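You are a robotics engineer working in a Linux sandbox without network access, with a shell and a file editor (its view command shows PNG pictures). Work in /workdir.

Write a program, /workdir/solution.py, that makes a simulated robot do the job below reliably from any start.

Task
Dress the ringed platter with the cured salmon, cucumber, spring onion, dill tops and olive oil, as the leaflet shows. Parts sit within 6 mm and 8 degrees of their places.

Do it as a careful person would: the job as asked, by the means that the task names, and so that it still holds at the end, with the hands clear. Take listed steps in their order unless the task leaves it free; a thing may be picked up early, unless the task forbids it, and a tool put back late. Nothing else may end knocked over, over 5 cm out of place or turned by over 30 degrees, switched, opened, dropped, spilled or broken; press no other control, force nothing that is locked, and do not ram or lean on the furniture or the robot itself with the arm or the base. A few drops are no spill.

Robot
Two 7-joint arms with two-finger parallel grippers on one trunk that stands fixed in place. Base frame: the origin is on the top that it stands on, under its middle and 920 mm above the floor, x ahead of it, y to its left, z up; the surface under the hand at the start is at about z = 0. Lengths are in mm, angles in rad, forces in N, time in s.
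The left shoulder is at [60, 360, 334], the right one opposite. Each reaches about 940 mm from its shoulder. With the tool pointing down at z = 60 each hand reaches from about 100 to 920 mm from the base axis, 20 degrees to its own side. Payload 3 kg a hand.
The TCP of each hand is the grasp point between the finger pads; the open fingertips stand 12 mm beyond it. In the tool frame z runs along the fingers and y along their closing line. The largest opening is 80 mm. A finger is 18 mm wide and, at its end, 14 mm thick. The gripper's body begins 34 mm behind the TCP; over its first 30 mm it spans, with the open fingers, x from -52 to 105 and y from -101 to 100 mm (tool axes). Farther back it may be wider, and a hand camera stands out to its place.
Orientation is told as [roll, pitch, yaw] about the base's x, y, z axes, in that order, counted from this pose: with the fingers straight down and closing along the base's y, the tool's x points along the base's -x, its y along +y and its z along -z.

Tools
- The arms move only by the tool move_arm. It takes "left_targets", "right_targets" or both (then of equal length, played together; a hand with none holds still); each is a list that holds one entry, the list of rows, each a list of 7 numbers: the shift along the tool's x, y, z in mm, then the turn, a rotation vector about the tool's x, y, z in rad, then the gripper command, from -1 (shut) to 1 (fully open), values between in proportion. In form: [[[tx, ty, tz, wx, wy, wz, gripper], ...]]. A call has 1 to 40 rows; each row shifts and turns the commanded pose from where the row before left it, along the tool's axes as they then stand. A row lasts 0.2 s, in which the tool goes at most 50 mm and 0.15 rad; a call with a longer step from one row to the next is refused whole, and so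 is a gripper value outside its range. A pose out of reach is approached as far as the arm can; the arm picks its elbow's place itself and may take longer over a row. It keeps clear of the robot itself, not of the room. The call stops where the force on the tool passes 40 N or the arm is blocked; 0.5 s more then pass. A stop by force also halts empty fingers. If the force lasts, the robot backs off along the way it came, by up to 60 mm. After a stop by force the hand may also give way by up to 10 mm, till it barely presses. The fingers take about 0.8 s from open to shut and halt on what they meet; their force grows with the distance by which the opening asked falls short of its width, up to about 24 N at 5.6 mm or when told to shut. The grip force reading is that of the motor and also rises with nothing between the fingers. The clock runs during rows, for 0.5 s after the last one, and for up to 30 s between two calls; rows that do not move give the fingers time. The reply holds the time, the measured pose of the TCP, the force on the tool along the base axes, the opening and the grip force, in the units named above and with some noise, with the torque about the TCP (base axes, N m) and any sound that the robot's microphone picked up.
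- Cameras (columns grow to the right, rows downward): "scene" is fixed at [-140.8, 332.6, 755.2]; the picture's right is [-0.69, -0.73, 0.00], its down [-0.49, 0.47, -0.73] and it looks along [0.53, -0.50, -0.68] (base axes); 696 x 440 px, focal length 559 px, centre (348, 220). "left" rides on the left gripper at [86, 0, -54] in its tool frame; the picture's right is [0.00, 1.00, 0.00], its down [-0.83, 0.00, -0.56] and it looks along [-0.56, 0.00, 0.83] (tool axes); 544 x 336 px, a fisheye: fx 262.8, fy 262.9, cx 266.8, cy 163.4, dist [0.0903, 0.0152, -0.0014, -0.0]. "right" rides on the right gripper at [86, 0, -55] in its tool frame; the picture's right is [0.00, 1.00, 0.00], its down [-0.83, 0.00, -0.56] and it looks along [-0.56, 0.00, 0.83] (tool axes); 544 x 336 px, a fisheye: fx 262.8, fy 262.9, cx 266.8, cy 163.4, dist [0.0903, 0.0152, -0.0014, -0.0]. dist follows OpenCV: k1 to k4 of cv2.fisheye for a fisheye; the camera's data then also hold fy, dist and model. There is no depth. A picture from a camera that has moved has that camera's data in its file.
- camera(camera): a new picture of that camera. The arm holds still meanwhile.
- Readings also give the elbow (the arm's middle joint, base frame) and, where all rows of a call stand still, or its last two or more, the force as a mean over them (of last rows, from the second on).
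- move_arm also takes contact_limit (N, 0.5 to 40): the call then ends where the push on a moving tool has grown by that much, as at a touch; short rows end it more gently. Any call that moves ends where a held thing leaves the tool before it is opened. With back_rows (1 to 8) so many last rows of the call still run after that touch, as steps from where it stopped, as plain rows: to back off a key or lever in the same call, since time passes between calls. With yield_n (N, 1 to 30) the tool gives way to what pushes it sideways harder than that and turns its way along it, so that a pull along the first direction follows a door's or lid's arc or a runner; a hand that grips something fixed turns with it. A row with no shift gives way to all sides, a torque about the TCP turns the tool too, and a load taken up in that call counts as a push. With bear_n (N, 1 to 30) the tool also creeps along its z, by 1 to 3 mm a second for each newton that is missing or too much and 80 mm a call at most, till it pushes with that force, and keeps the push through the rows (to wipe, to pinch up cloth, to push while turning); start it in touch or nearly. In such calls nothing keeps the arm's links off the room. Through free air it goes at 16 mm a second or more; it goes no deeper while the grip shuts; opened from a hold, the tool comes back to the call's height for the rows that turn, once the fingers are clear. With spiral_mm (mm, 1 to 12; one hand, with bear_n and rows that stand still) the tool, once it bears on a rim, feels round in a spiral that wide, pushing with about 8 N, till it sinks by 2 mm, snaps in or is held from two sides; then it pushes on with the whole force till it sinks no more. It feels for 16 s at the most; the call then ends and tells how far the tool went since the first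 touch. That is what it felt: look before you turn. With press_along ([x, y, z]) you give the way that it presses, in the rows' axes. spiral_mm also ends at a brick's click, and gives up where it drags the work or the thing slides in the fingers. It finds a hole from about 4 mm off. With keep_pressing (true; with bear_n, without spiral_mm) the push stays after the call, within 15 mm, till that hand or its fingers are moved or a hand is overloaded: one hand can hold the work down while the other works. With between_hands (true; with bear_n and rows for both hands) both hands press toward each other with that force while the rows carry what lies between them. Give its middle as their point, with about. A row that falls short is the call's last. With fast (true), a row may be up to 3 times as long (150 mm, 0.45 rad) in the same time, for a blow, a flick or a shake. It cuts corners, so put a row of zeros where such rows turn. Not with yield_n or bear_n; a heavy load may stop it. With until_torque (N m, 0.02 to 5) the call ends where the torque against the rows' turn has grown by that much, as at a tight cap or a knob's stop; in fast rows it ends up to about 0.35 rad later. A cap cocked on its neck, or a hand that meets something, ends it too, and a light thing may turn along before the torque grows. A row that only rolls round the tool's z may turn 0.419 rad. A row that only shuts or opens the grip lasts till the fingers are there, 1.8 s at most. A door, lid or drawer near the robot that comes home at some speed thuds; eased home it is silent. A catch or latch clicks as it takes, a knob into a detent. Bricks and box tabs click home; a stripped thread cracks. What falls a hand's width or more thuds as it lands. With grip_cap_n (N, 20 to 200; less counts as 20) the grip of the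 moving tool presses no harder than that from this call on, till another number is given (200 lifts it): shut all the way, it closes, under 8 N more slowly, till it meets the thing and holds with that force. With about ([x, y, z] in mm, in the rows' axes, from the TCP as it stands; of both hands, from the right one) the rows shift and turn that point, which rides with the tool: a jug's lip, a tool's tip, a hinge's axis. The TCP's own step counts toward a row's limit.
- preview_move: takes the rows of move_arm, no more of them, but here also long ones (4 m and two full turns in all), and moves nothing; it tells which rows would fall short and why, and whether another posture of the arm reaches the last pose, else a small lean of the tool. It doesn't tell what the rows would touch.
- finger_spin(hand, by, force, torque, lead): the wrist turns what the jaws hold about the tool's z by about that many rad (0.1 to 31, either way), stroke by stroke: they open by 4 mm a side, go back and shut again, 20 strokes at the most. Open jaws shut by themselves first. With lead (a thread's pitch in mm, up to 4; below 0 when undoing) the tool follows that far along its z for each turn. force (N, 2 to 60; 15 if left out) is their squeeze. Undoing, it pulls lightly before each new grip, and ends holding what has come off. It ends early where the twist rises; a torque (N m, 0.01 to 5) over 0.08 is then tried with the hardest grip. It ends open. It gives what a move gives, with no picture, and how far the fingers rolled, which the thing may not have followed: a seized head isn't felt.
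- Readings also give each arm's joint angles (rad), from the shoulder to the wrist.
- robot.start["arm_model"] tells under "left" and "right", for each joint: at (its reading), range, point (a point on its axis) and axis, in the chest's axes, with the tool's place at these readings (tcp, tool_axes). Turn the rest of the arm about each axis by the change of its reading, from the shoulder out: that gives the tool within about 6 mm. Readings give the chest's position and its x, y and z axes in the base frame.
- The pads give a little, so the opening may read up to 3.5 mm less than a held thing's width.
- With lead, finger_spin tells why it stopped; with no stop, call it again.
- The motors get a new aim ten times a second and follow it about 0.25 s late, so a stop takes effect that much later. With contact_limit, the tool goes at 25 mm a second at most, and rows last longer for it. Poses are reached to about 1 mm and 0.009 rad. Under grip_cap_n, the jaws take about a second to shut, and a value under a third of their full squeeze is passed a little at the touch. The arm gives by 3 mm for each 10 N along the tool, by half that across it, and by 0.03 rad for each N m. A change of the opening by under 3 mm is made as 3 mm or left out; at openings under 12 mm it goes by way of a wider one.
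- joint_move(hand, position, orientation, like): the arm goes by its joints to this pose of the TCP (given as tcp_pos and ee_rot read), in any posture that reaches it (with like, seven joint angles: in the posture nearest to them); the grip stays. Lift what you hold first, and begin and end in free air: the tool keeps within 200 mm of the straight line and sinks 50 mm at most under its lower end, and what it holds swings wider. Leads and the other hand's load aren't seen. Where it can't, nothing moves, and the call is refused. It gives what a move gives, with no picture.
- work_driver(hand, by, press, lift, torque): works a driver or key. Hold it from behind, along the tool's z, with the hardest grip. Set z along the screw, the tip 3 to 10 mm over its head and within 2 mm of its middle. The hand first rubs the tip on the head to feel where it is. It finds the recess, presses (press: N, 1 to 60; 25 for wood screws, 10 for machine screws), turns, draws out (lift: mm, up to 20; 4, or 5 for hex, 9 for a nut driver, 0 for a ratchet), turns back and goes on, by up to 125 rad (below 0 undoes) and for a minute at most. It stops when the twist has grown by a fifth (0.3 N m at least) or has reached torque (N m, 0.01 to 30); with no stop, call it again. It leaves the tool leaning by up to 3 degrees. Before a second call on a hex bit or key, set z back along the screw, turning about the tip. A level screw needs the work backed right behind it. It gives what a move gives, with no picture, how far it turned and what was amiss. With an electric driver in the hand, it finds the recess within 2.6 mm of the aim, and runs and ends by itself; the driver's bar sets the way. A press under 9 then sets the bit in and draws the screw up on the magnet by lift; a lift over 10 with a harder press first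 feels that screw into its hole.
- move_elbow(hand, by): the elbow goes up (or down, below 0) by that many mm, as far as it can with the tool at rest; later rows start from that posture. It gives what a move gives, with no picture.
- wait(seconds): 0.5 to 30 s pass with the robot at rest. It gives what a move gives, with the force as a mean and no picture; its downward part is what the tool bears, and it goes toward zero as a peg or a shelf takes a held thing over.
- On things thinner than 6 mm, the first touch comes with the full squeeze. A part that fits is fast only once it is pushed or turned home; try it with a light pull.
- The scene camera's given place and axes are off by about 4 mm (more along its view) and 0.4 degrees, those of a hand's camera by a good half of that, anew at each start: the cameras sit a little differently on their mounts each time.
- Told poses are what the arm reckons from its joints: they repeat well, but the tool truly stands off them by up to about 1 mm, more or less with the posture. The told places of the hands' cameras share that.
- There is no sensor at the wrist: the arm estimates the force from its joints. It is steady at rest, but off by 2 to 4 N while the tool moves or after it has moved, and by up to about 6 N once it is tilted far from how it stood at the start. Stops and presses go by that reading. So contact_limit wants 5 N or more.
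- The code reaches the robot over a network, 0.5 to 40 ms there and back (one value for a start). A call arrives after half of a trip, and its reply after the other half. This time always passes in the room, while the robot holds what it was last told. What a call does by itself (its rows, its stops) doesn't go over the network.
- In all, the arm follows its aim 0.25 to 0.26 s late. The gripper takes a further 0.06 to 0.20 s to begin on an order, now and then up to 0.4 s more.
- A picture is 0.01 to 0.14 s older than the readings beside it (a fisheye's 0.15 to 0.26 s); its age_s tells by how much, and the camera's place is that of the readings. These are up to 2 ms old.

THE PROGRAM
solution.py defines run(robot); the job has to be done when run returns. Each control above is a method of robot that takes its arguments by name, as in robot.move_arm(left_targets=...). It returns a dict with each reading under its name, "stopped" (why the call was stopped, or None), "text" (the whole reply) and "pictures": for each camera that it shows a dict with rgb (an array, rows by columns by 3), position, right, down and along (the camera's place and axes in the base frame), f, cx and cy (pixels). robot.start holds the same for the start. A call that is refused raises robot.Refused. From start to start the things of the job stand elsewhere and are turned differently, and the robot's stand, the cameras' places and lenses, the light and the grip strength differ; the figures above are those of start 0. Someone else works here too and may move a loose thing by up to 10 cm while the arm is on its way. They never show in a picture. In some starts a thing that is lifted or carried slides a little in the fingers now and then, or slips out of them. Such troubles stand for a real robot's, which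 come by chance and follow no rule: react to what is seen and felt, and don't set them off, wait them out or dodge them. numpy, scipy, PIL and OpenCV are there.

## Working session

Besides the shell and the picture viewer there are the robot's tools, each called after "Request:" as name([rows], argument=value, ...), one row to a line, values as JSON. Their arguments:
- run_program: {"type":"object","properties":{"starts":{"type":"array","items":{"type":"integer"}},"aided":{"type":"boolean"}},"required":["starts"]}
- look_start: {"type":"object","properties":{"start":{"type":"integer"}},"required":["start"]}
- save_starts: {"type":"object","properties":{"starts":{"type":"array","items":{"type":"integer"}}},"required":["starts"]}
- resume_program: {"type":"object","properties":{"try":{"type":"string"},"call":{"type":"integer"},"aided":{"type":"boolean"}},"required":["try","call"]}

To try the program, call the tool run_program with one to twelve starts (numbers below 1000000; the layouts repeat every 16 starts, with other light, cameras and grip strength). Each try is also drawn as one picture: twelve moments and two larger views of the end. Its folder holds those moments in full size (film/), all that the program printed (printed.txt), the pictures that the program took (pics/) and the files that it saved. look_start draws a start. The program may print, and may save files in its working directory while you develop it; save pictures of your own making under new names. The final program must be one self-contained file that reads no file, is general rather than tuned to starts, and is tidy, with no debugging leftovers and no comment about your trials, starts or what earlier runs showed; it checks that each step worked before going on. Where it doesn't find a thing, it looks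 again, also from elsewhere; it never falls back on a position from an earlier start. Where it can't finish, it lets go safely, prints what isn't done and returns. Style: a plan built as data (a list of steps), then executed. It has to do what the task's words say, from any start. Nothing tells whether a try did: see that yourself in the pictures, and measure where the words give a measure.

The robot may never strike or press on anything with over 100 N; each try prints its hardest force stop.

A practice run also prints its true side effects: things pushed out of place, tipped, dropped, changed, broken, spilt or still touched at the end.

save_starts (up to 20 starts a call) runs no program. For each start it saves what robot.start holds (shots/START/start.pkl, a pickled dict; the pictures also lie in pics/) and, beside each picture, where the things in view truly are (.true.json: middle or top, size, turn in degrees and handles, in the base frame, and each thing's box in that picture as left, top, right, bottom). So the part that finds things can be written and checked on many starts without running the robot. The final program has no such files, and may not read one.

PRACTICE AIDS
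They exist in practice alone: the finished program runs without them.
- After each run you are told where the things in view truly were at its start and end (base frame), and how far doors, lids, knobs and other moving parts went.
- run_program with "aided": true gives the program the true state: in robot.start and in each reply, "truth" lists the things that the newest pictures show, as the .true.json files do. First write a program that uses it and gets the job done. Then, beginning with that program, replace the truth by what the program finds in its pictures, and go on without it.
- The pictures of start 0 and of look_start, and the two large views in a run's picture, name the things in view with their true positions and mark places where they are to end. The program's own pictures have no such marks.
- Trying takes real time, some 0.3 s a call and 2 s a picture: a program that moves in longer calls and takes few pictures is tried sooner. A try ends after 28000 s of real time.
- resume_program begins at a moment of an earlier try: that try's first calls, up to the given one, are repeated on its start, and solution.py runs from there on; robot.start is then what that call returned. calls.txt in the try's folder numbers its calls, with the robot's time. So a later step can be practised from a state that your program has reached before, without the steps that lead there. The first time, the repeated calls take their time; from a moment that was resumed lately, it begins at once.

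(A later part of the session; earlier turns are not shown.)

View /workdir/v/g0.png

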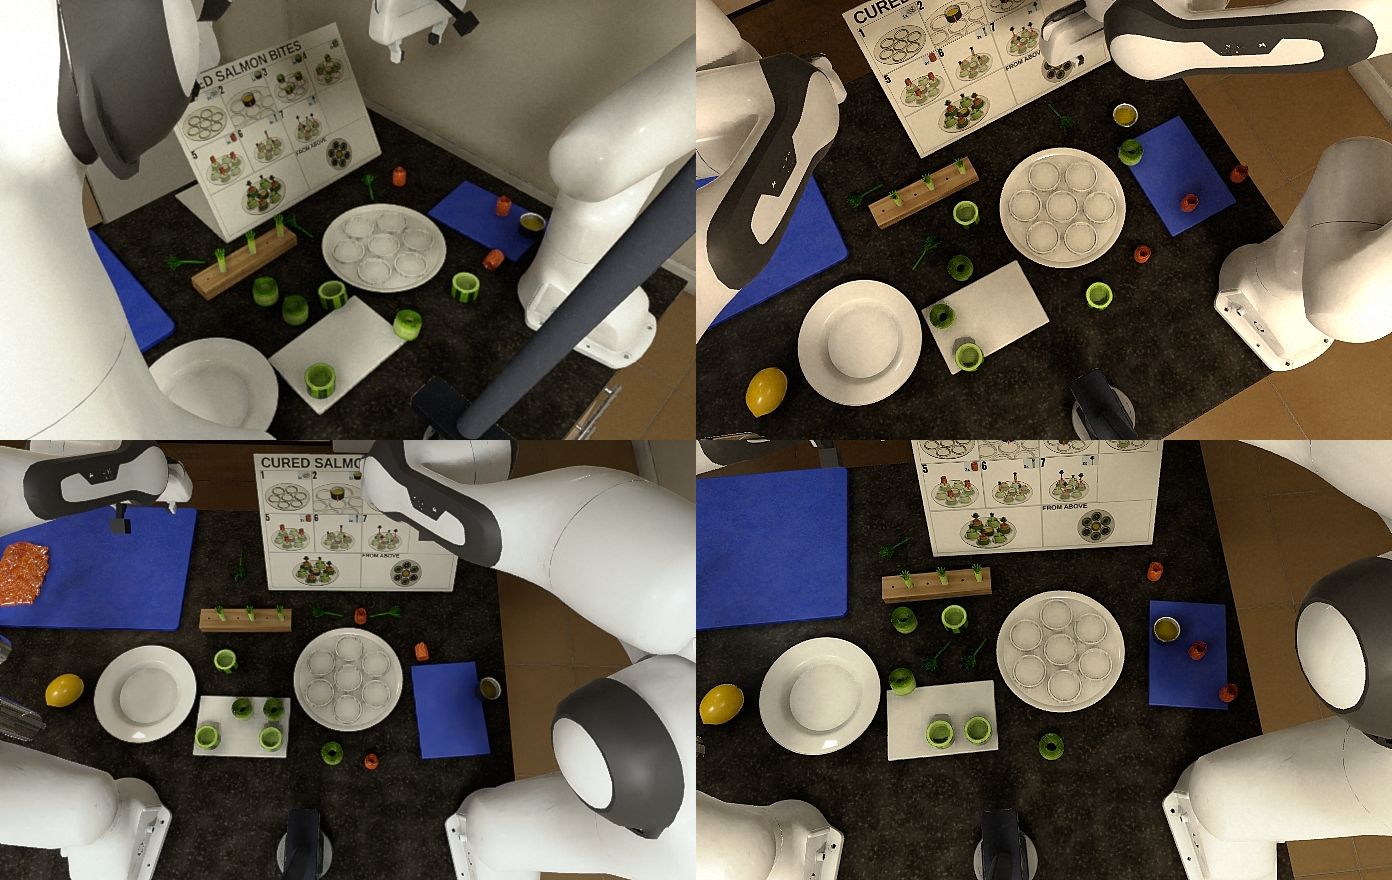

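View /workdir/v/leaf.png

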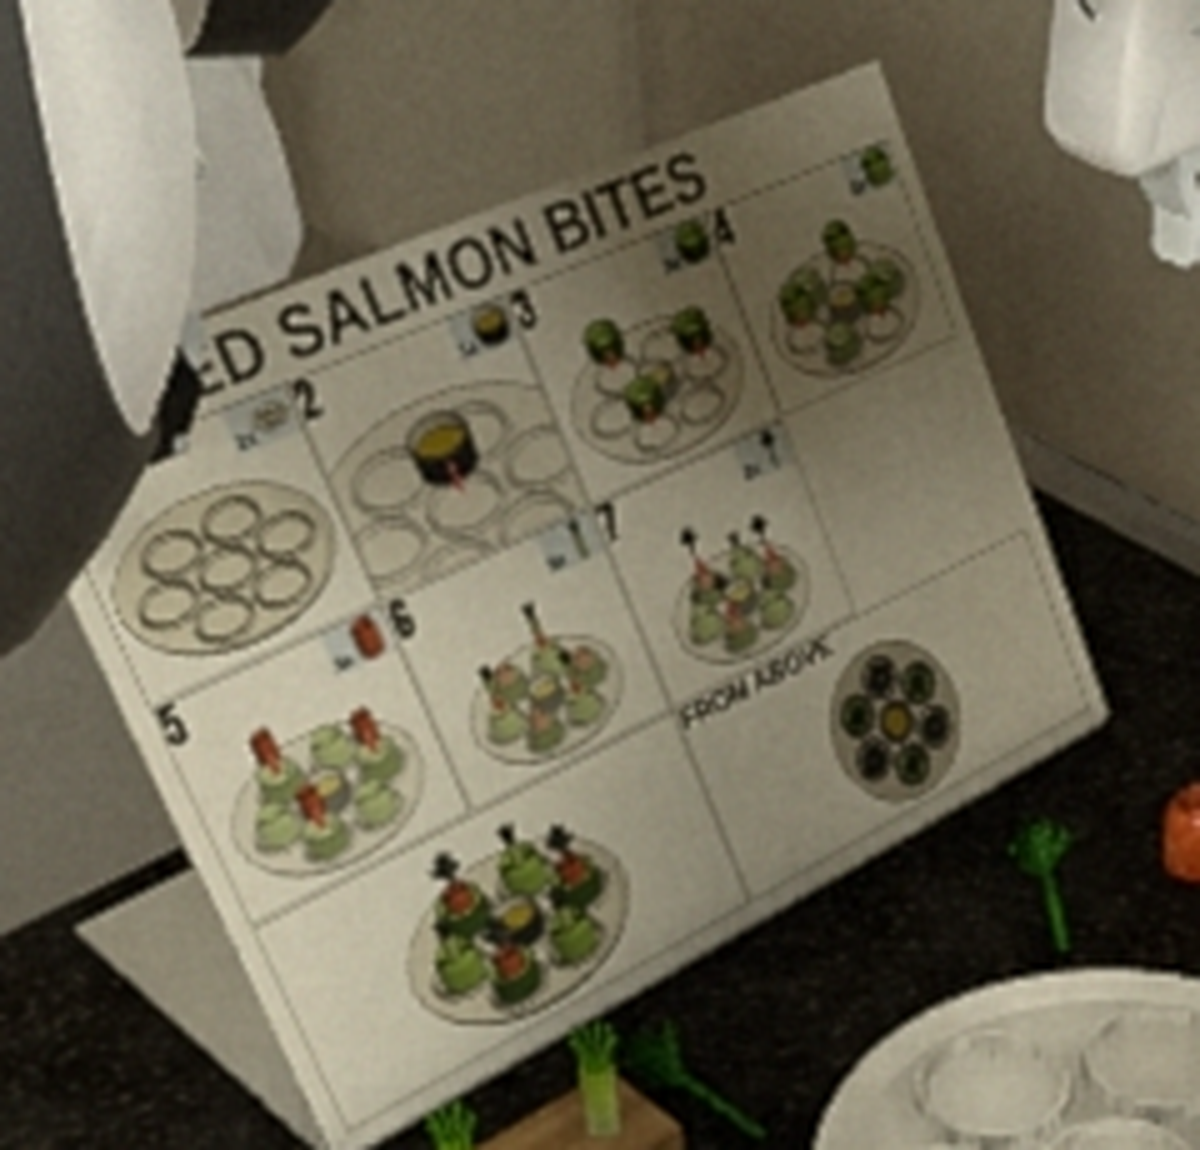

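View /workdir/v/g1.png

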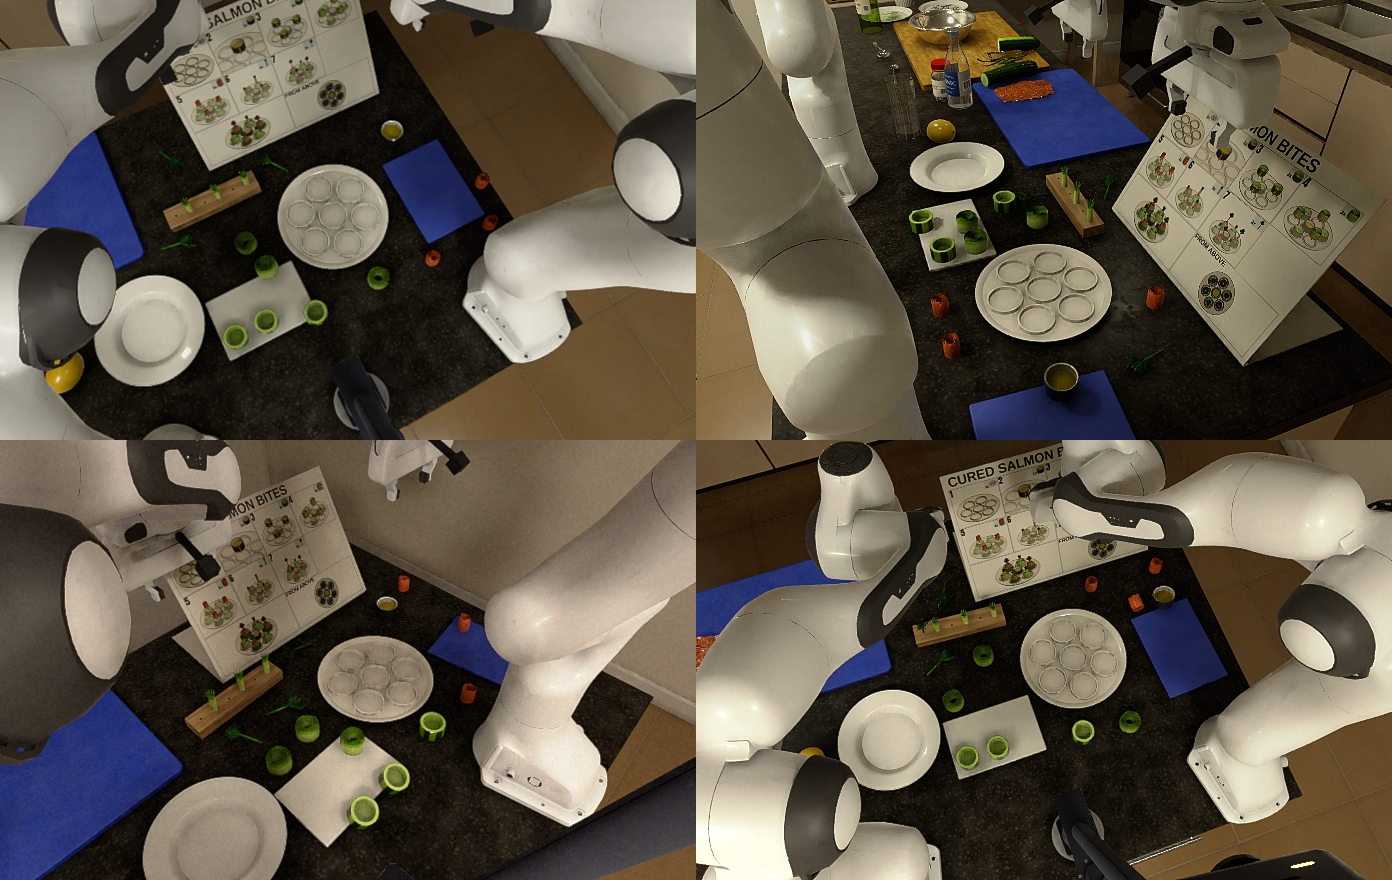

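View /workdir/v/g2.png

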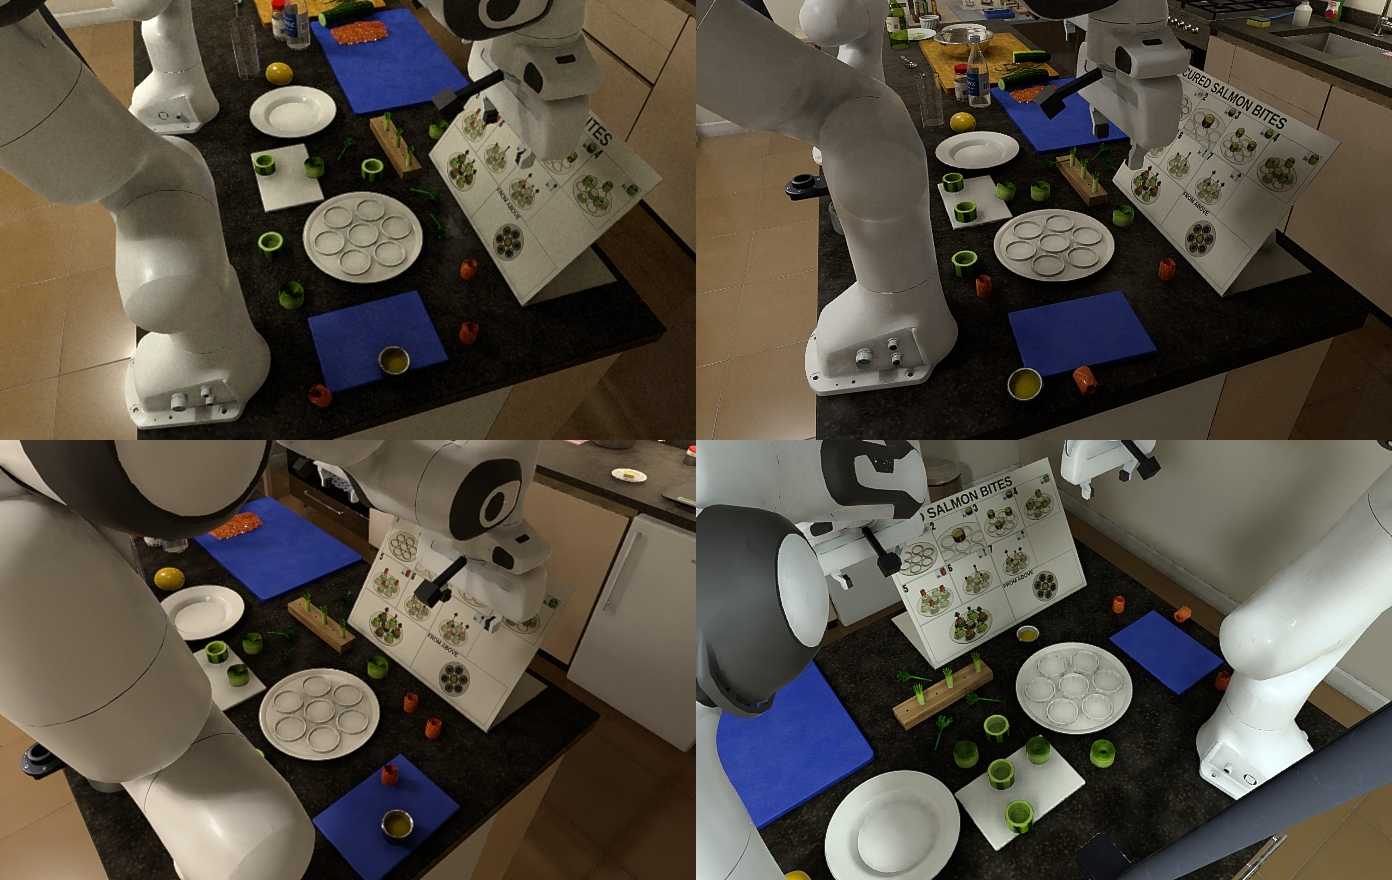

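View /workdir/v/g3.png

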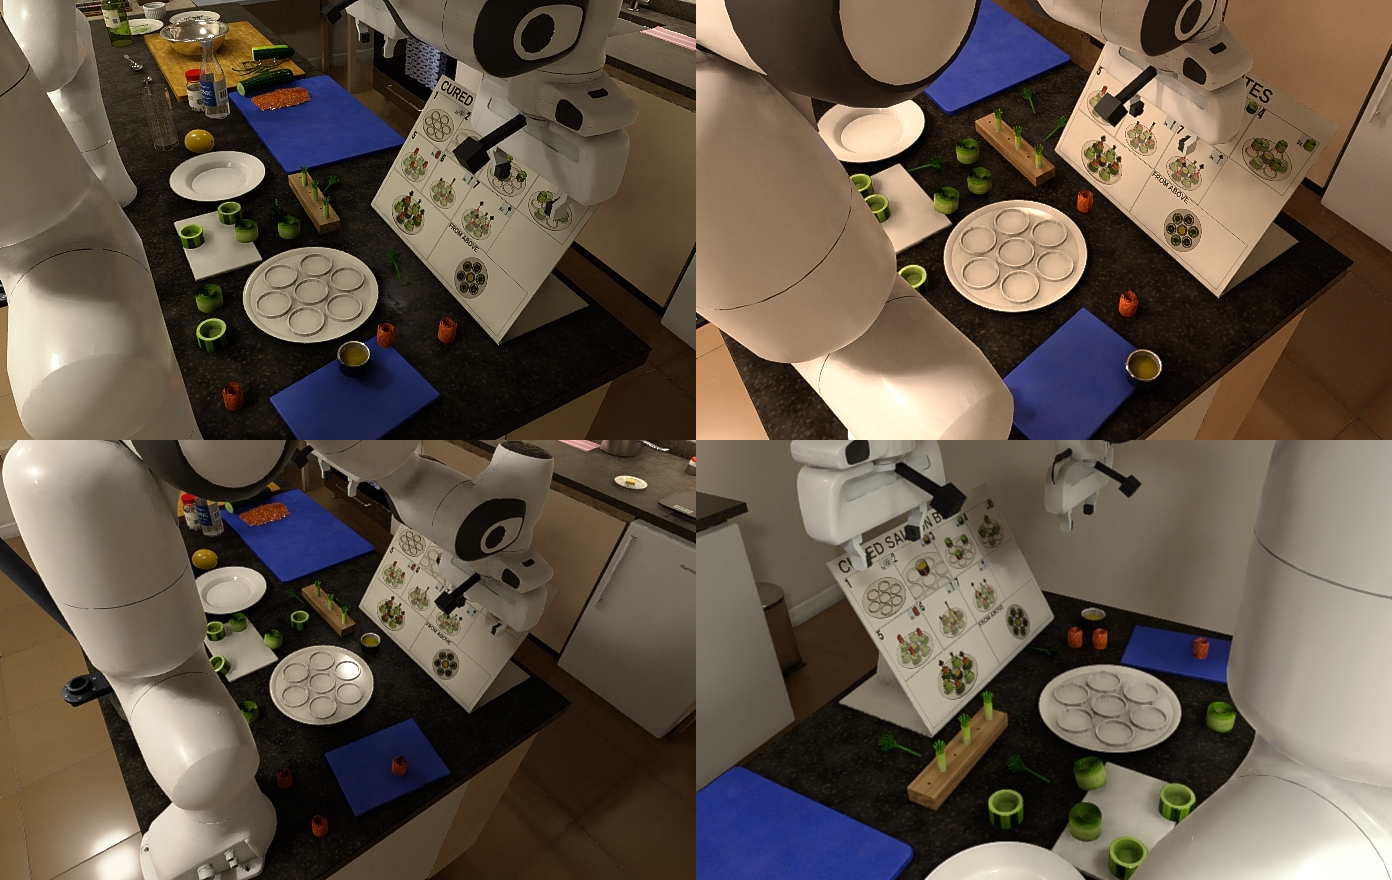

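```bash
cd /workdir; cat > tr.py <<'E'
import json,pickle,sys
def truth(s):
    out={}
    for c in ('scene','left','right'):
        for t in json.load(open(f'shots/{s}/pics/000_{c}.true.json'))['things']:
            out[(t['name'],tuple(t['centre']))]=t
    return sorted(out.values(),key=lambda t:t['name'])
if __name__=='__main__':
  for s in range(16):
    d=pickle.load(open(f'shots/{s}/start.pkl','rb'))
    print('==',s,d['pictures']['scene']['position'],d['pictures']['scene']['f'],d['left_tcp_pos'],d['right_tcp_pos'],d['chest position'])
    last=None
    for t in truth(s):
        if t['name']!=last: print('\n ' if last else ' ',t['name'][:14],end=': ')
        last=t['name']
        print('(%d,%d,%d y%d t%d)'%(*t['centre'],t['yaw'],t['tilt']),end=' ')
    print()
E
python3 tr.py; python3 -c "
from tr import *
print({(t['name'],tuple(t['size']),tuple(t.keys())) for s in range(16) for t in truth(s)})"
```

```text
== 0 [-140.8  332.6  755.2] 558.6 [557.8, 46.3, 332.7] [427.8, -361.3, 335.6] [0.0, -0.0, 334.0]
  cucumber cup: (212,59,21 y-90 t0) (322,-66,17 y-176 t12) (181,-247,13 y95 t0) 
  cucumber ribbo: (411,10,14 y14 t0) (193,-112,19 y158 t15) (345,-1,14 y5 t0) 
  dill top: (574,72,6 y127 t78) (501,-139,6 y79 t78) (493,-328,6 y35 t78) 
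  ringed platter: (350,-220,7 y-90 t0) 
  salmon roll: (254,-463,23 y-114 t0) (186,-335,14 y8 t90) (469,-391,15 y18 t0) 
  spring onion b: (495,38,37 y-90 t0) (495,-26,37 y-90 t0) (495,-90,37 y-90 t0) 
== 1 [  89.3   59.1 1033.3] 580.2 [533.8, 208.8, 321.6] [461.5, -243.6, 293.5] [0.1, 0.1, 334.1]
  cucumber cup: (175,-95,13 y-100 t0) (190,149,21 y-101 t0) (420,41,13 y-56 t0) 
  cucumber ribbo: (273,159,22 y-90 t0) (337,94,14 y-174 t0) (378,-281,22 y80 t0) 
  dill top: (548,189,6 y168 t78) (393,139,6 y6 t78) (512,-203,6 y-102 t78) 
  ringed platter: (350,-120,7 y-90 t0) 
  salmon roll: (248,-438,15 y76 t0) (203,-200,15 y-179 t0) (242,-323,23 y-83 t0) 
  spring onion b: (495,138,37 y-90 t0) (495,74,37 y-90 t0) (495,10,37 y-90 t0) 
== 2 [  18.1  -80.3 1012.2] 498.2 [598.7, 315.7, 248.5] [542.9, -184.9, 327.8] [-0.0, -0.0, 334.0]
  cucumber cup: (212,209,21 y-90 t0) (380,193,13 y-138 t0) (212,81,21 y-40 t0) 
  cucumber ribbo: (189,-43,14 y118 t0) (273,145,22 y-20 t0) (273,81,22 y50 t0) 
  dill top: (621,189,6 y-107 t78) (504,-18,6 y155 t78) (504,-151,6 y-12 t78) 
  ringed platter: (350,-70,7 y-90 t0) 
  salmon roll: (175,-121,15 y57 t0) (413,-228,14 y-81 t90) (495,-94,15 y44 t0) 
  spring onion b: (477,207,37 y-88 t0) (479,143,37 y-88 t0) (481,79,37 y-88 t0) 
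== 3 [ 32.2 -66.5 984.2] 567.4 [647.3, 178.6, 250.7] [590.8, -273.9, 332.1] [0.0, -0.1, 333.9]
  cucumber cup: (424,61,13 y153 t0) (212,95,21 y-65 t0) (212,31,21 y-40 t0) 
  cucumber ribbo: (432,153,14 y-95 t0) (313,158,19 y-178 t18) (175,-90,14 y-85 t0) 
  dill top: (588,167,6 y-166 t78) (359,98,6 y-152 t78) (356,30,6 y-147 t78) 
  ringed platter: (346,-125,7 y-90 t0) 
  salmon roll: (481,-317,15 y-171 t0) (235,-407,23 y20 t0) (316,-367,23 y-130 t0) 
  spring onion b: (495,138,37 y-90 t0) (495,74,37 y-90 t0) (495,10,37 y-90 t0) 
== 4 [  29.5   23.2 1023.4] 508.9 [670.5, 48.8, 265.4] [496.3, -415.5, 309.0] [0.1, 0.1, 334.0]
  cucumber cup: (212,159,21 y-90 t0) (212,95,21 y-65 t0) (183,3,21 y-160 t0) 
  cucumber ribbo: (379,66,14 y-179 t0) (189,-140,14 y-68 t0) (311,50,20 y-58 t21) 
  dill top: (630,136,6 y-85 t78) (518,-60,6 y107 t78) (442,192,6 y-34 t78) 
  ringed platter: (350,-120,7 y-90 t0) 
  salmon roll: (172,-257,15 y-176 t0) (184,-403,15 y93 t0) (271,-439,15 y116 t0) 
  spring onion b: (495,138,37 y-90 t0) (495,74,37 y-90 t0) (495,10,37 y-90 t0) 
== 5 [ 131.8 -720.   654.5] 534.7 [572.0, 267.7, 275.8] [525.4, -220.4, 341.8] [0.1, -0.0, 333.9]
  cucumber cup: (364,144,13 y175 t0) (191,129,21 y127 t0) (212,31,21 y-40 t0) 
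  cucumber ribbo: (409,71,14 y41 t0) (273,95,22 y-20 t0) (273,31,22 y50 t0) 
  dill top: (428,149,6 y-105 t78) (591,118,6 y120 t78) (443,-309,6 y-94 t78) 
  ringed platter: (350,-120,7 y-90 t0) 
  salmon roll: (179,-99,15 y8 t0) (176,-186,15 y-40 t0) (514,-209,15 y169 t0) 
  spring onion b: (495,138,37 y-90 t0) (495,74,37 y-90 t0) (495,10,37 y-90 t0) 
== 6 [-44.2 180.6 723.4] 478.0 [578.5, -92.8, 258.0] [442.3, -505.2, 318.0] [0.1, -0.1, 334.0]
  cucumber cup: (193,-296,13 y-80 t0) (173,-83,19 y103 t19) (174,-162,20 y-74 t21) 
  cucumber ribbo: (357,-138,14 y-79 t0) (342,-58,14 y106 t0) (273,-169,22 y50 t0) 
  dill top: (425,-144,6 y-48 t78) (433,-51,6 y95 t78) (527,-269,6 y154 t78) 
  ringed platter: (350,-320,7 y-90 t0) 
  salmon roll: (304,-565,23 y128 t0) (186,-406,15 y-117 t0) (495,-596,15 y-75 t0) 
  spring onion b: (509,-48,37 y-89 t0) (510,-112,37 y-89 t0) (511,-176,37 y-89 t0) 
== 7 [ -58.2   94.2 1245.8] 604.4 [518.5, 164.0, 310.5] [521.9, -188.6, 284.3] [-0.1, 0.3, 333.9]
  cucumber cup: (212,159,21 y-90 t0) (212,95,21 y-65 t0) (187,-82,13 y-96 t0) 
  cucumber ribbo: (341,154,14 y-17 t0) (418,63,14 y-52 t0) (175,-183,14 y128 t0) 
  dill top: (506,168,41 y-94 t3) (434,158,6 y5 t78) (598,103,6 y-131 t78) 
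  ringed platter: (350,-120,7 y-90 t0) 
  salmon roll: (425,-298,14 y92 t90) (498,-376,15 y55 t0) (502,-220,15 y-72 t0) 
  spring onion b: (506,139,37 y-93 t0) (503,76,37 y-93 t0) (499,12,37 y-93 t0) 
== 8 [ 148.4 -777.7  757.2] 503.8 [633.9, 107.7, 261.4] [490.0, -334.4, 344.9] [0.0, -0.0, 334.0]
  cucumber cup: (203,76,21 y11 t0) (425,-1,13 y41 t0) (175,-147,13 y-26 t0) 
  cucumber ribbo: (620,89,14 y120 t0) (304,36,22 y-94 t0) (188,-270,14 y-155 t0) 
  dill top: (512,-97,6 y22 t78) (391,90,6 y115 t78) (501,-185,6 y-20 t78) 
  ringed platter: (350,-170,7 y-90 t0) 
  salmon roll: (191,-461,19 y-120 t21) (510,-307,15 y73 t0) (454,-426,15 y60 t0) 
  spring onion b: (498,112,37 y-88 t0) (500,48,37 y-88 t0) (503,-16,37 y-88 t0) 
== 9 [  66.  -957.9  604.3] 509.1 [485.4, -4.0, 323.4] [356.4, -424.2, 313.4] [-0.0, 0.1, 334.2]
  cucumber cup: (212,59,21 y-90 t0) (176,-227,13 y-109 t0) (212,-69,21 y-40 t0) 
  cucumber ribbo: (389,-32,14 y86 t0) (313,-13,19 y60 t18) (516,-184,14 y109 t0) 
  dill top: (598,102,6 y103 t78) (466,70,22 y31 t111) (596,14,6 y-180 t78) 
  ringed platter: (350,-220,7 y-90 t0) 
  salmon roll: (510,-367,15 y-37 t0) (191,-299,15 y-73 t0) (277,-538,14 y-179 t90) 
  spring onion b: (495,38,37 y-90 t0) (495,-26,37 y-90 t0) (495,-90,37 y-90 t0) 
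== 10 [   3.1 -647.5  726.8] 487.6 [629.4, 172.9, 279.0] [511.1, -293.3, 286.8] [-0.0, -0.0, 334.0]
  cucumber cup: (269,145,21 y144 t0) 
  cucumber ribbo: (348,132,14 y114 t0) (516,-99,14 y142 t0) (271,55,22 y34 t0) 
  dill top: (624,143,6 y-67 t78) (418,125,6 y13 t78) (403,64,6 y-83 t78) 
  leaflet: (664,-140,133 y-90 t0) 
  olive oil dish: (300,-395,22 y-122 t0) 
  ringed platter: (350,-120,7 y-90 t0) 
  salmon roll: (500,-215,15 y-93 t0) (354,-317,23 y174 t0) (490,-288,15 y-11 t0) 
  spring onion b: (506,143,37 y-88 t0) (509,79,37 y-88 t0) (511,15,37 y-88 t0) 
== 11 [-111.4  221.2  814.2] 512.7 [598.3, 21.5, 271.5] [499.2, -416.1, 313.9] [0.0, 0.1, 333.9]
  cucumber cup: (196,31,21 y-169 t0) (276,9,21 y78 t0) (362,-41,13 y128 t0) 
  cucumber ribbo: (353,33,14 y-81 t0) (200,-157,14 y91 t0) (273,-69,22 y50 t0) 
  dill top: (573,15,6 y115 t78) (440,-62,6 y118 t78) (423,42,6 y20 t78) 
  ringed platter: (350,-220,7 y-90 t0) 
  salmon roll: (350,-542,14 y3 t90) (171,-457,15 y14 t0) (462,-452,15 y-171 t0) 
  spring onion b: (495,38,37 y-90 t0) (495,-26,37 y-90 t0) (495,-90,37 y-90 t0) 
== 12 [ 115.5 -739.9  655.5] 534.0 [619.5, 162.3, 313.0] [542.7, -357.8, 308.8] [0.1, 0.0, 333.9]
  cucumber cup: (200,109,21 y-49 t0) (173,-143,13 y-145 t0) (287,150,21 y56 t0) 
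  cucumber ribbo: (380,63,14 y-10 t0) (299,79,22 y3 t0) (189,-61,14 y24 t0) 
  dill top: (516,168,6 y99 t78) (516,-126,6 y144 t78) (384,148,6 y-38 t78) 
  ringed platter: (350,-120,7 y-90 t0) 
  salmon roll: (507,-298,15 y121 t0) (171,-268,15 y-4 t0) (412,-271,23 y45 t0) 
  spring onion b: (462,175,37 y-93 t0) (458,111,37 y-93 t0) (455,47,37 y-93 t0) 
== 13 [  22.  -638.8  765.9] 604.4 [640.4, 201.8, 256.3] [505.1, -242.8, 277.5] [-0.1, -0.1, 334.1]
  cucumber cup: (212,159,21 y-90 t0) (212,95,21 y-65 t0) (189,-72,13 y-80 t0) 
  cucumber ribbo: (420,134,14 y51 t0) (394,53,14 y-173 t0) (320,43,18 y-99 t14) 
  dill top: (596,86,6 y79 t78) (339,148,6 y43 t78) (612,193,6 y138 t78) 
  olive oil dish: (365,-400,22 y142 t0) 
  ringed platter: (350,-120,7 y-90 t0) 
  salmon roll: (426,-305,15 y102 t0) (512,-102,15 y33 t0) 
  spring onion b: (495,138,37 y-90 t0) (495,74,37 y-90 t0) (495,10,37 y-90 t0) 
== 14 [  56.1 -717.2  736. ] 426.4 [540.0, 48.9, 337.6] [573.3, -360.2, 240.4] [-0.0, -0.1, 333.8]
  cucumber cup: (212,109,21 y-90 t0) (176,-6,21 y72 t23) (411,39,13 y-31 t0) 
  cucumber ribbo: (273,109,22 y-90 t0) (321,10,18 y-15 t13) (178,-157,14 y-107 t0) 
  dill top: (537,42,6 y-31 t78) (680,84,6 y-67 t78) (454,135,6 y173 t78) 
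  ringed platter: (350,-170,7 y-90 t0) 
  salmon roll: (171,-335,15 y32 t0) (180,-445,15 y158 t0) (360,-433,23 y-172 t0) 
  spring onion b: (495,88,37 y-90 t0) (495,24,37 y-90 t0) (495,-40,37 y-90 t0) 
== 15 [ 81.8 625.7 620.4] 604.4 [555.7, 114.7, 342.5] [507.7, -322.6, 242.1] [0.2, -0.1, 334.0]
  cucumber cup: (212,159,21 y-90 t0) (386,153,13 y90 t0) (187,45,21 y44 t0) 
  cucumber ribbo: (280,130,22 y-177 t0) (180,-173,14 y61 t0) (312,47,20 y-11 t20) 
  dill top: (593,116,6 y75 t78) (397,70,6 y69 t78) (525,-221,6 y-118 t78) 
  ringed platter: (350,-120,7 y-90 t0) 
  salmon roll: (489,-283,15 y-1 t0) (260,-343,23 y-169 t0) (444,-300,15 y175 t0) 
  spring onion b: (498,138,37 y-89 t0) (499,74,37 y-89 t0) (501,10,37 y-89 t0) 
{('dill top', (30.0, 32.0, 72.0), ('name', 'centre', 'size', 'yaw', 'tilt', 'foot_top_z')), ('salmon roll', (29.0, 28.0, 30.0), ('name', 'centre', 'size', 'yaw', 'tilt', 'foot_top_z')), ('olive oil dish', (49.0, 49.0, 27.0), ('name', 'centre', 'size', 'yaw', 'tilt', 'foot_top_z', 'box')), ('cucumber ribbon curl', (45.0, 43.0, 27.0), ('name', 'centre', 'size', 'yaw', 'tilt', 'foot_top_z', 'box')), ('ringed platter', (230.0, 226.0, 14.0), ('name', 'centre', 'size', 'yaw', 'tilt', 'foot_top_z', 'box')), ('spring onion brush', (16.0, 15.0, 64.0), ('name', 'centre', 'size', 'yaw', 'tilt', 'foot_top_z', 'box')), ('leaflet', (420.0, 193.0, 265.0), ('name', 'centre', 'size', 'yaw', 'tilt', 'foot_top_z', 'box')), ('cucumber ribbon curl', (45.0, 43.0, 27.0), ('name', 'centre', 'size', 'yaw', 'tilt', 'foot_top_z')), ('cucumber cup', (46.0, 46.0, 26.0), ('name', 'centre', 'size', 'yaw', 'tilt', 'foot_top_z', 'box')), ('dill top', (30.0, 32.0, 72.0), ('name', 'centre', 'size', 'yaw', 'tilt', 'foot_top_z', 'box')), ('salmon roll', (29.0, 28.0, 30.0), ('name', 'centre',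 'size', 'yaw', 'tilt', 'foot_top_z', 'box')), ('cucumber cup', (46.0, 46.0, 26.0), ('name', 'centre', 'size', 'yaw', 'tilt', 'foot_top_z'))}
```

```bash
cd /workdir; mkdir -p dev; cat > dev/base.py <<'E'
import numpy as np, cv2, pickle
from scipy.spatial.transform import Rotation as Rot
R0=np.diag([-1.,1.,-1.])
def rpy(r=0,p=0,y=0): return Rot.from_euler('xyz',[r,p,y]).as_matrix()@R0
LOG=[]
class Arm:
    def __init__(s,robot,side):
        s.r=robot; s.side=side; s.g=1.0; s.take(robot.start); s.p=s.mp.copy(); s.R=s.mR.copy()
        s.g=robot.start[side+'_finger_gap']/40-1
    def take(s,d):
        s.last=d; s.mp=np.array(d[s.side+'_tcp_pos']); s.mR=rpy(*d[s.side+'_ee_rot'])
    def go(s,p=None,R=None,gap=None,step=45,n=None,hold=0,**kw):
        p=s.p if p is None else np.array(p,float); R=s.R if R is None else R
        if gap is not None: s.g=gap/40-1
        rv=Rot.from_matrix(s.R.T@R).as_rotvec()
        n=n or int(max(1,np.ceil(np.linalg.norm(p-s.p)/step),np.ceil(np.linalg.norm(rv)/0.14)))
        rows=[];Rc=s.R
        for i in range(n):
            rows.append([*map(float,Rc.T@(p-s.p)/n),*map(float,rv/n),float(np.clip(s.g,-1,1))]); Rc=Rc@Rot.from_rotvec(rv/n).as_matrix()
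        rows+=[[0,0,0,0,0,0,rows[-1][6]]]*hold
        d=s.r.move_arm(**{s.side+'_targets':[rows]},**kw); s.take(d); s.p=p; s.R=R
        print(s.side,'t',d['time'],'to',p.round(1),'err',(s.mp-p).round(1),Rot.from_matrix(s.mR@R.T).as_rotvec().round(3),'F',d[s.side+'_ft_force'],'gap',d[s.side+'_finger_gap'],d[s.side+'_grip_force'],d['stopped'],list(d.get('pictures',{})))
        if d['stopped']: s.p=s.mp.copy(); s.R=s.mR.copy()
        return d
    def snap(s,tag='',cam=None):
        d=s.r.camera(camera=cam or s.side); LOG.append((tag,d,s.mp.copy(),s.mR.copy())); return d
def dump(): pickle.dump(LOG,open('log.pkl','wb'))
E
cat dev/base.py > solution.py; cat >> solution.py <<'E'
def run(robot):
    print(robot.start.get('truth'))
    L=Arm(robot,'left'); A=Arm(robot,'right')
    d=L.go([450,400,350]); print(d['text'])
    n=np.array([-.81,0,.59]); up=np.array([.59,0,.81]); c=np.array([664,-240,133.])
    R=rpy(0,-0.35,0)
    for (u,y,dist) in [(0,0,280),(70,-140,150),(70,-50,150),(70,50,150),(70,140,150),(0,140,140),(0,50,140),(0,-50,140),(-75,-100,140),(-75,100,140)]:
        cam=c+up*u+np.array([0,y,0])+n*dist
        A.go(cam-R@np.array([86,0,-55]),R); d=A.snap('leaf')
    print(d['text']); print({k:v for k,v in d.items() if k not in('text','pictures')})
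    A.go([450,-220,200],rpy()); A.snap('plat')
    A.go([350,-220,160],rpy()); A.snap('plat')
    for p in [(469,-391,15),(493,-328,6),(411,10,14),(322,-66,14),(490,-26,60),(254,-463,23),(200,-335,23),(200,-470,23)]:
        A.go([p[0]-5,p[1],120],rpy())
        A.go([p[0]-5,p[1],p[2]+45],rpy()); A.snap('part')
        A.go([p[0]-5,p[1],120],rpy())
    A.snap('scene','scene')
    dump()
E
```

```text
(no output)
```

Request:
run_program(starts=[0], aided=true)

```text
start 0: the program ran to its end; ended at 47 s after 58 calls; force stops 0; side effects: none; picture: runs/003_start0/film.png
truly, at the start (base frame, mm): ringed platter middle [350.0, -220.0, 7.0], turned -90.0 degrees; cucumber cup middle [212.0, 59.0, 21.0], turned -90.0 degrees; salmon roll middle [254.0, -463.0, 23.0], turned -114.0 degrees; dill top middle [574.0, 72.0, 6.0], turned 127.0 degrees; cucumber ribbon curl middle [411.0, 10.0, 14.0], turned 14.0 degrees; spring onion brush middle [495.0, 38.0, 37.0], turned -90.0 degrees; cucumber cup middle [322.0, -66.0, 17.0], turned -176.0 degrees; salmon roll middle [186.0, -335.0, 14.0], turned 8.0 degrees; dill top middle [501.0, -139.0, 6.0], turned 79.0 degrees; cucumber ribbon curl middle [193.0, -112.0, 19.0], turned 158.0 degrees; spring onion brush middle [495.0, -26.0, 37.0], turned -90.0 degrees; cucumber cup middle [181.0, -247.0, 13.0], turned 95.0 degrees; salmon roll middle [469.0, -391.0, 15.0], turned 18.0 degrees; dill top middle [493.0, -328.0, 6.0], turned 35.0 degrees; cucumber ribbon curl middle [345.0, -1.0, 14.0], turned 5.0 degrees; spring onion brush middle [495.0, -90.0, 37.0], turned -90.0 degrees
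truly, at the end (base frame, mm): ringed platter middle [350.0, -220.0, 7.0], turned -90.0 degrees; cucumber cup middle [212.0, 59.0, 21.0], turned -90.0 degrees; salmon roll middle [254.0, -463.0, 23.0], turned -114.0 degrees; dill top middle [574.0, 72.0, 6.0], turned 127.0 degrees; cucumber ribbon curl middle [411.0, 10.0, 14.0], turned 14.0 degrees; spring onion brush middle [495.0, 38.0, 37.0], turned -90.0 degrees; cucumber cup middle [322.0, -66.0, 17.0], turned -176.0 degrees; salmon roll middle [186.0, -335.0, 14.0], turned 8.0 degrees; dill top middle [501.0, -139.0, 6.0], turned 79.0 degrees; cucumber ribbon curl middle [193.0, -112.0, 19.0], turned 158.0 degrees; spring onion brush middle [495.0, -26.0, 37.0], turned -90.0 degrees; cucumber cup middle [181.0, -247.0, 13.0], turned 95.0 degrees; salmon roll middle [469.0, -391.0, 15.0], turned 18.0 degrees; dill top middle [493.0, -328.0, 6.0], turned 35.0 degrees; cucumber ribbon curl middle [345.0, -1.0, 14.0], turned 5.0 degrees; spring onion brush middle [495.0, -90.0, 37.0], turned -90.0 degrees
-0.002  0.003] F [-1.2, 0.2, 0.4] gap 80.0 0.1 None []
right t 22.0 to [ 488. -328.   51.] err [ 0.4 -0.5  0.4] [-0.002 -0.002  0.003] F [-1.0, 1.5, 1.0] gap 80.0 0.1 None []
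right t 22.9 to [ 488. -328.  120.] err [-0.2 -0.1 -0.3] [-0.002 -0.003  0.003] F [-0.1, 0.4, -0.4] gap 80.0 0.1 None []
right t 25.7 to [406.  10. 120.] err [ 1.8 -1.3  0.1] [ 0.    -0.002  0.002] F [-1.0, 1.5, 0.3] gap 80.0 0.0 None []
right t 26.6 to [406.  10.  59.] err [ 1.5 -1.   0.3] [ 0.    -0.002  0.002] F [-0.4, 0.8, 1.1] gap 80.0 0.0 None []
right t 28.3 to [406.  10. 120.] err [ 1.1  0.  -0.1] [ 0.    -0.002  0.002] F [0.1, 0.9, 0.2] gap 80.0 0.1 None []
right t 29.4 to [317. -66. 120.] err [ 0.5 -0.4  0.2] [ 0.004 -0.005  0.002] F [0.2, 1.2, -0.6] gap 80.0 0.0 None []
right t 30.3 to [317. -66.  59.] err [ 1.3 -0.1 -0.4] [ 0.    -0.001  0.002] F [-0.4, 0.8, 0.5] gap 80.0 0.0 None []
right t 31.2 to [317. -66. 120.] err [ 0.5 -0.8  0.2] [ 0.    -0.003  0.002] F [0.3, 1.4, -0.9] gap 80.0 0.1 None []
right t 33.3 to [485. -26. 120.] err [ 0.8 -0.5 -0.2] [ 0.    -0.001  0.002] F [-0.9, 0.9, 0.5] gap 80.0 0.1 None []
right t 34.0 to [485. -26. 105.] err [ 0.2 -0.7  0.4] [ 0.    -0.003  0.002] F [-0.9, 0.5, 1.1] gap 80.0 0.0 None []
right t 34.7 to [485. -26. 120.] err [ 0.6 -0.6  0.4] [ 0.    -0.003  0.002] F [-1.3, 0.9, 0.0] gap 80.0 0.0 None []
right t 40.0 to [ 249. -463.  120.] err [7.350e+01 1.328e+02 1.000e-01] [ 0.    -0.001  0.   ] F [-0.3, 1.5, 0.6] gap 80.0 0.0 None []
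right t 40.9 to [ 249. -463.   68.] err [ 72.6 133.4  -0.6] [ 0.    -0.001  0.   ] F [-0.7, 1.1, 0.6] gap 80.0 0.0 None []
right t 41.8 to [ 249. -463.  120.] err [ 7.220e+01  1.327e+02 -1.000e-01] [ 0.    -0.003  0.   ] F [-0.7, 1.3, -1.3] gap 80.0 0.0 None []
right t 42.5 to [ 195. -335.  120.] err [124.9  10.   -0.3] [ 0.    -0.001  0.   ] F [-0.3, 0.1, 0.0] gap 80.0 0.1 None []
right t 43.4 to [ 195. -335.   68.] err [124.2  10.1  -0.6] [ 0.    -0.001  0.002] F [-0.7, 0.9, 1.0] gap 80.0 0.0 None []
right t 44.4 to [ 195. -335.  120.] err [124.2   9.7  -0.8] [ 0.    -0.003  0.   ] F [0.0, -0.1, -0.9] gap 80.0 0.0 None []
right t 45.1 to [ 195. -470.  120.] err [124.4 144.8  -0.9] [ 0.    -0.001  0.002] F [-0.1, -0.1, -0.7] gap 80.0 0.1 None []
right t 46.0 to [ 195. -470.   68.] err [124.7 145.   -0.2] [ 0.    -0.001  0.002] F [-0.4, -0.3, 1.8] gap 80.0 0.1 None []
right t 46.9 to [ 195. -470.  120.] err [1.243e+02 1.448e+02 1.000e-01] [ 0.    -0.003  0.   ] F [-0.1, 0.9, -1.6] gap 80.0 0.1 None []
```

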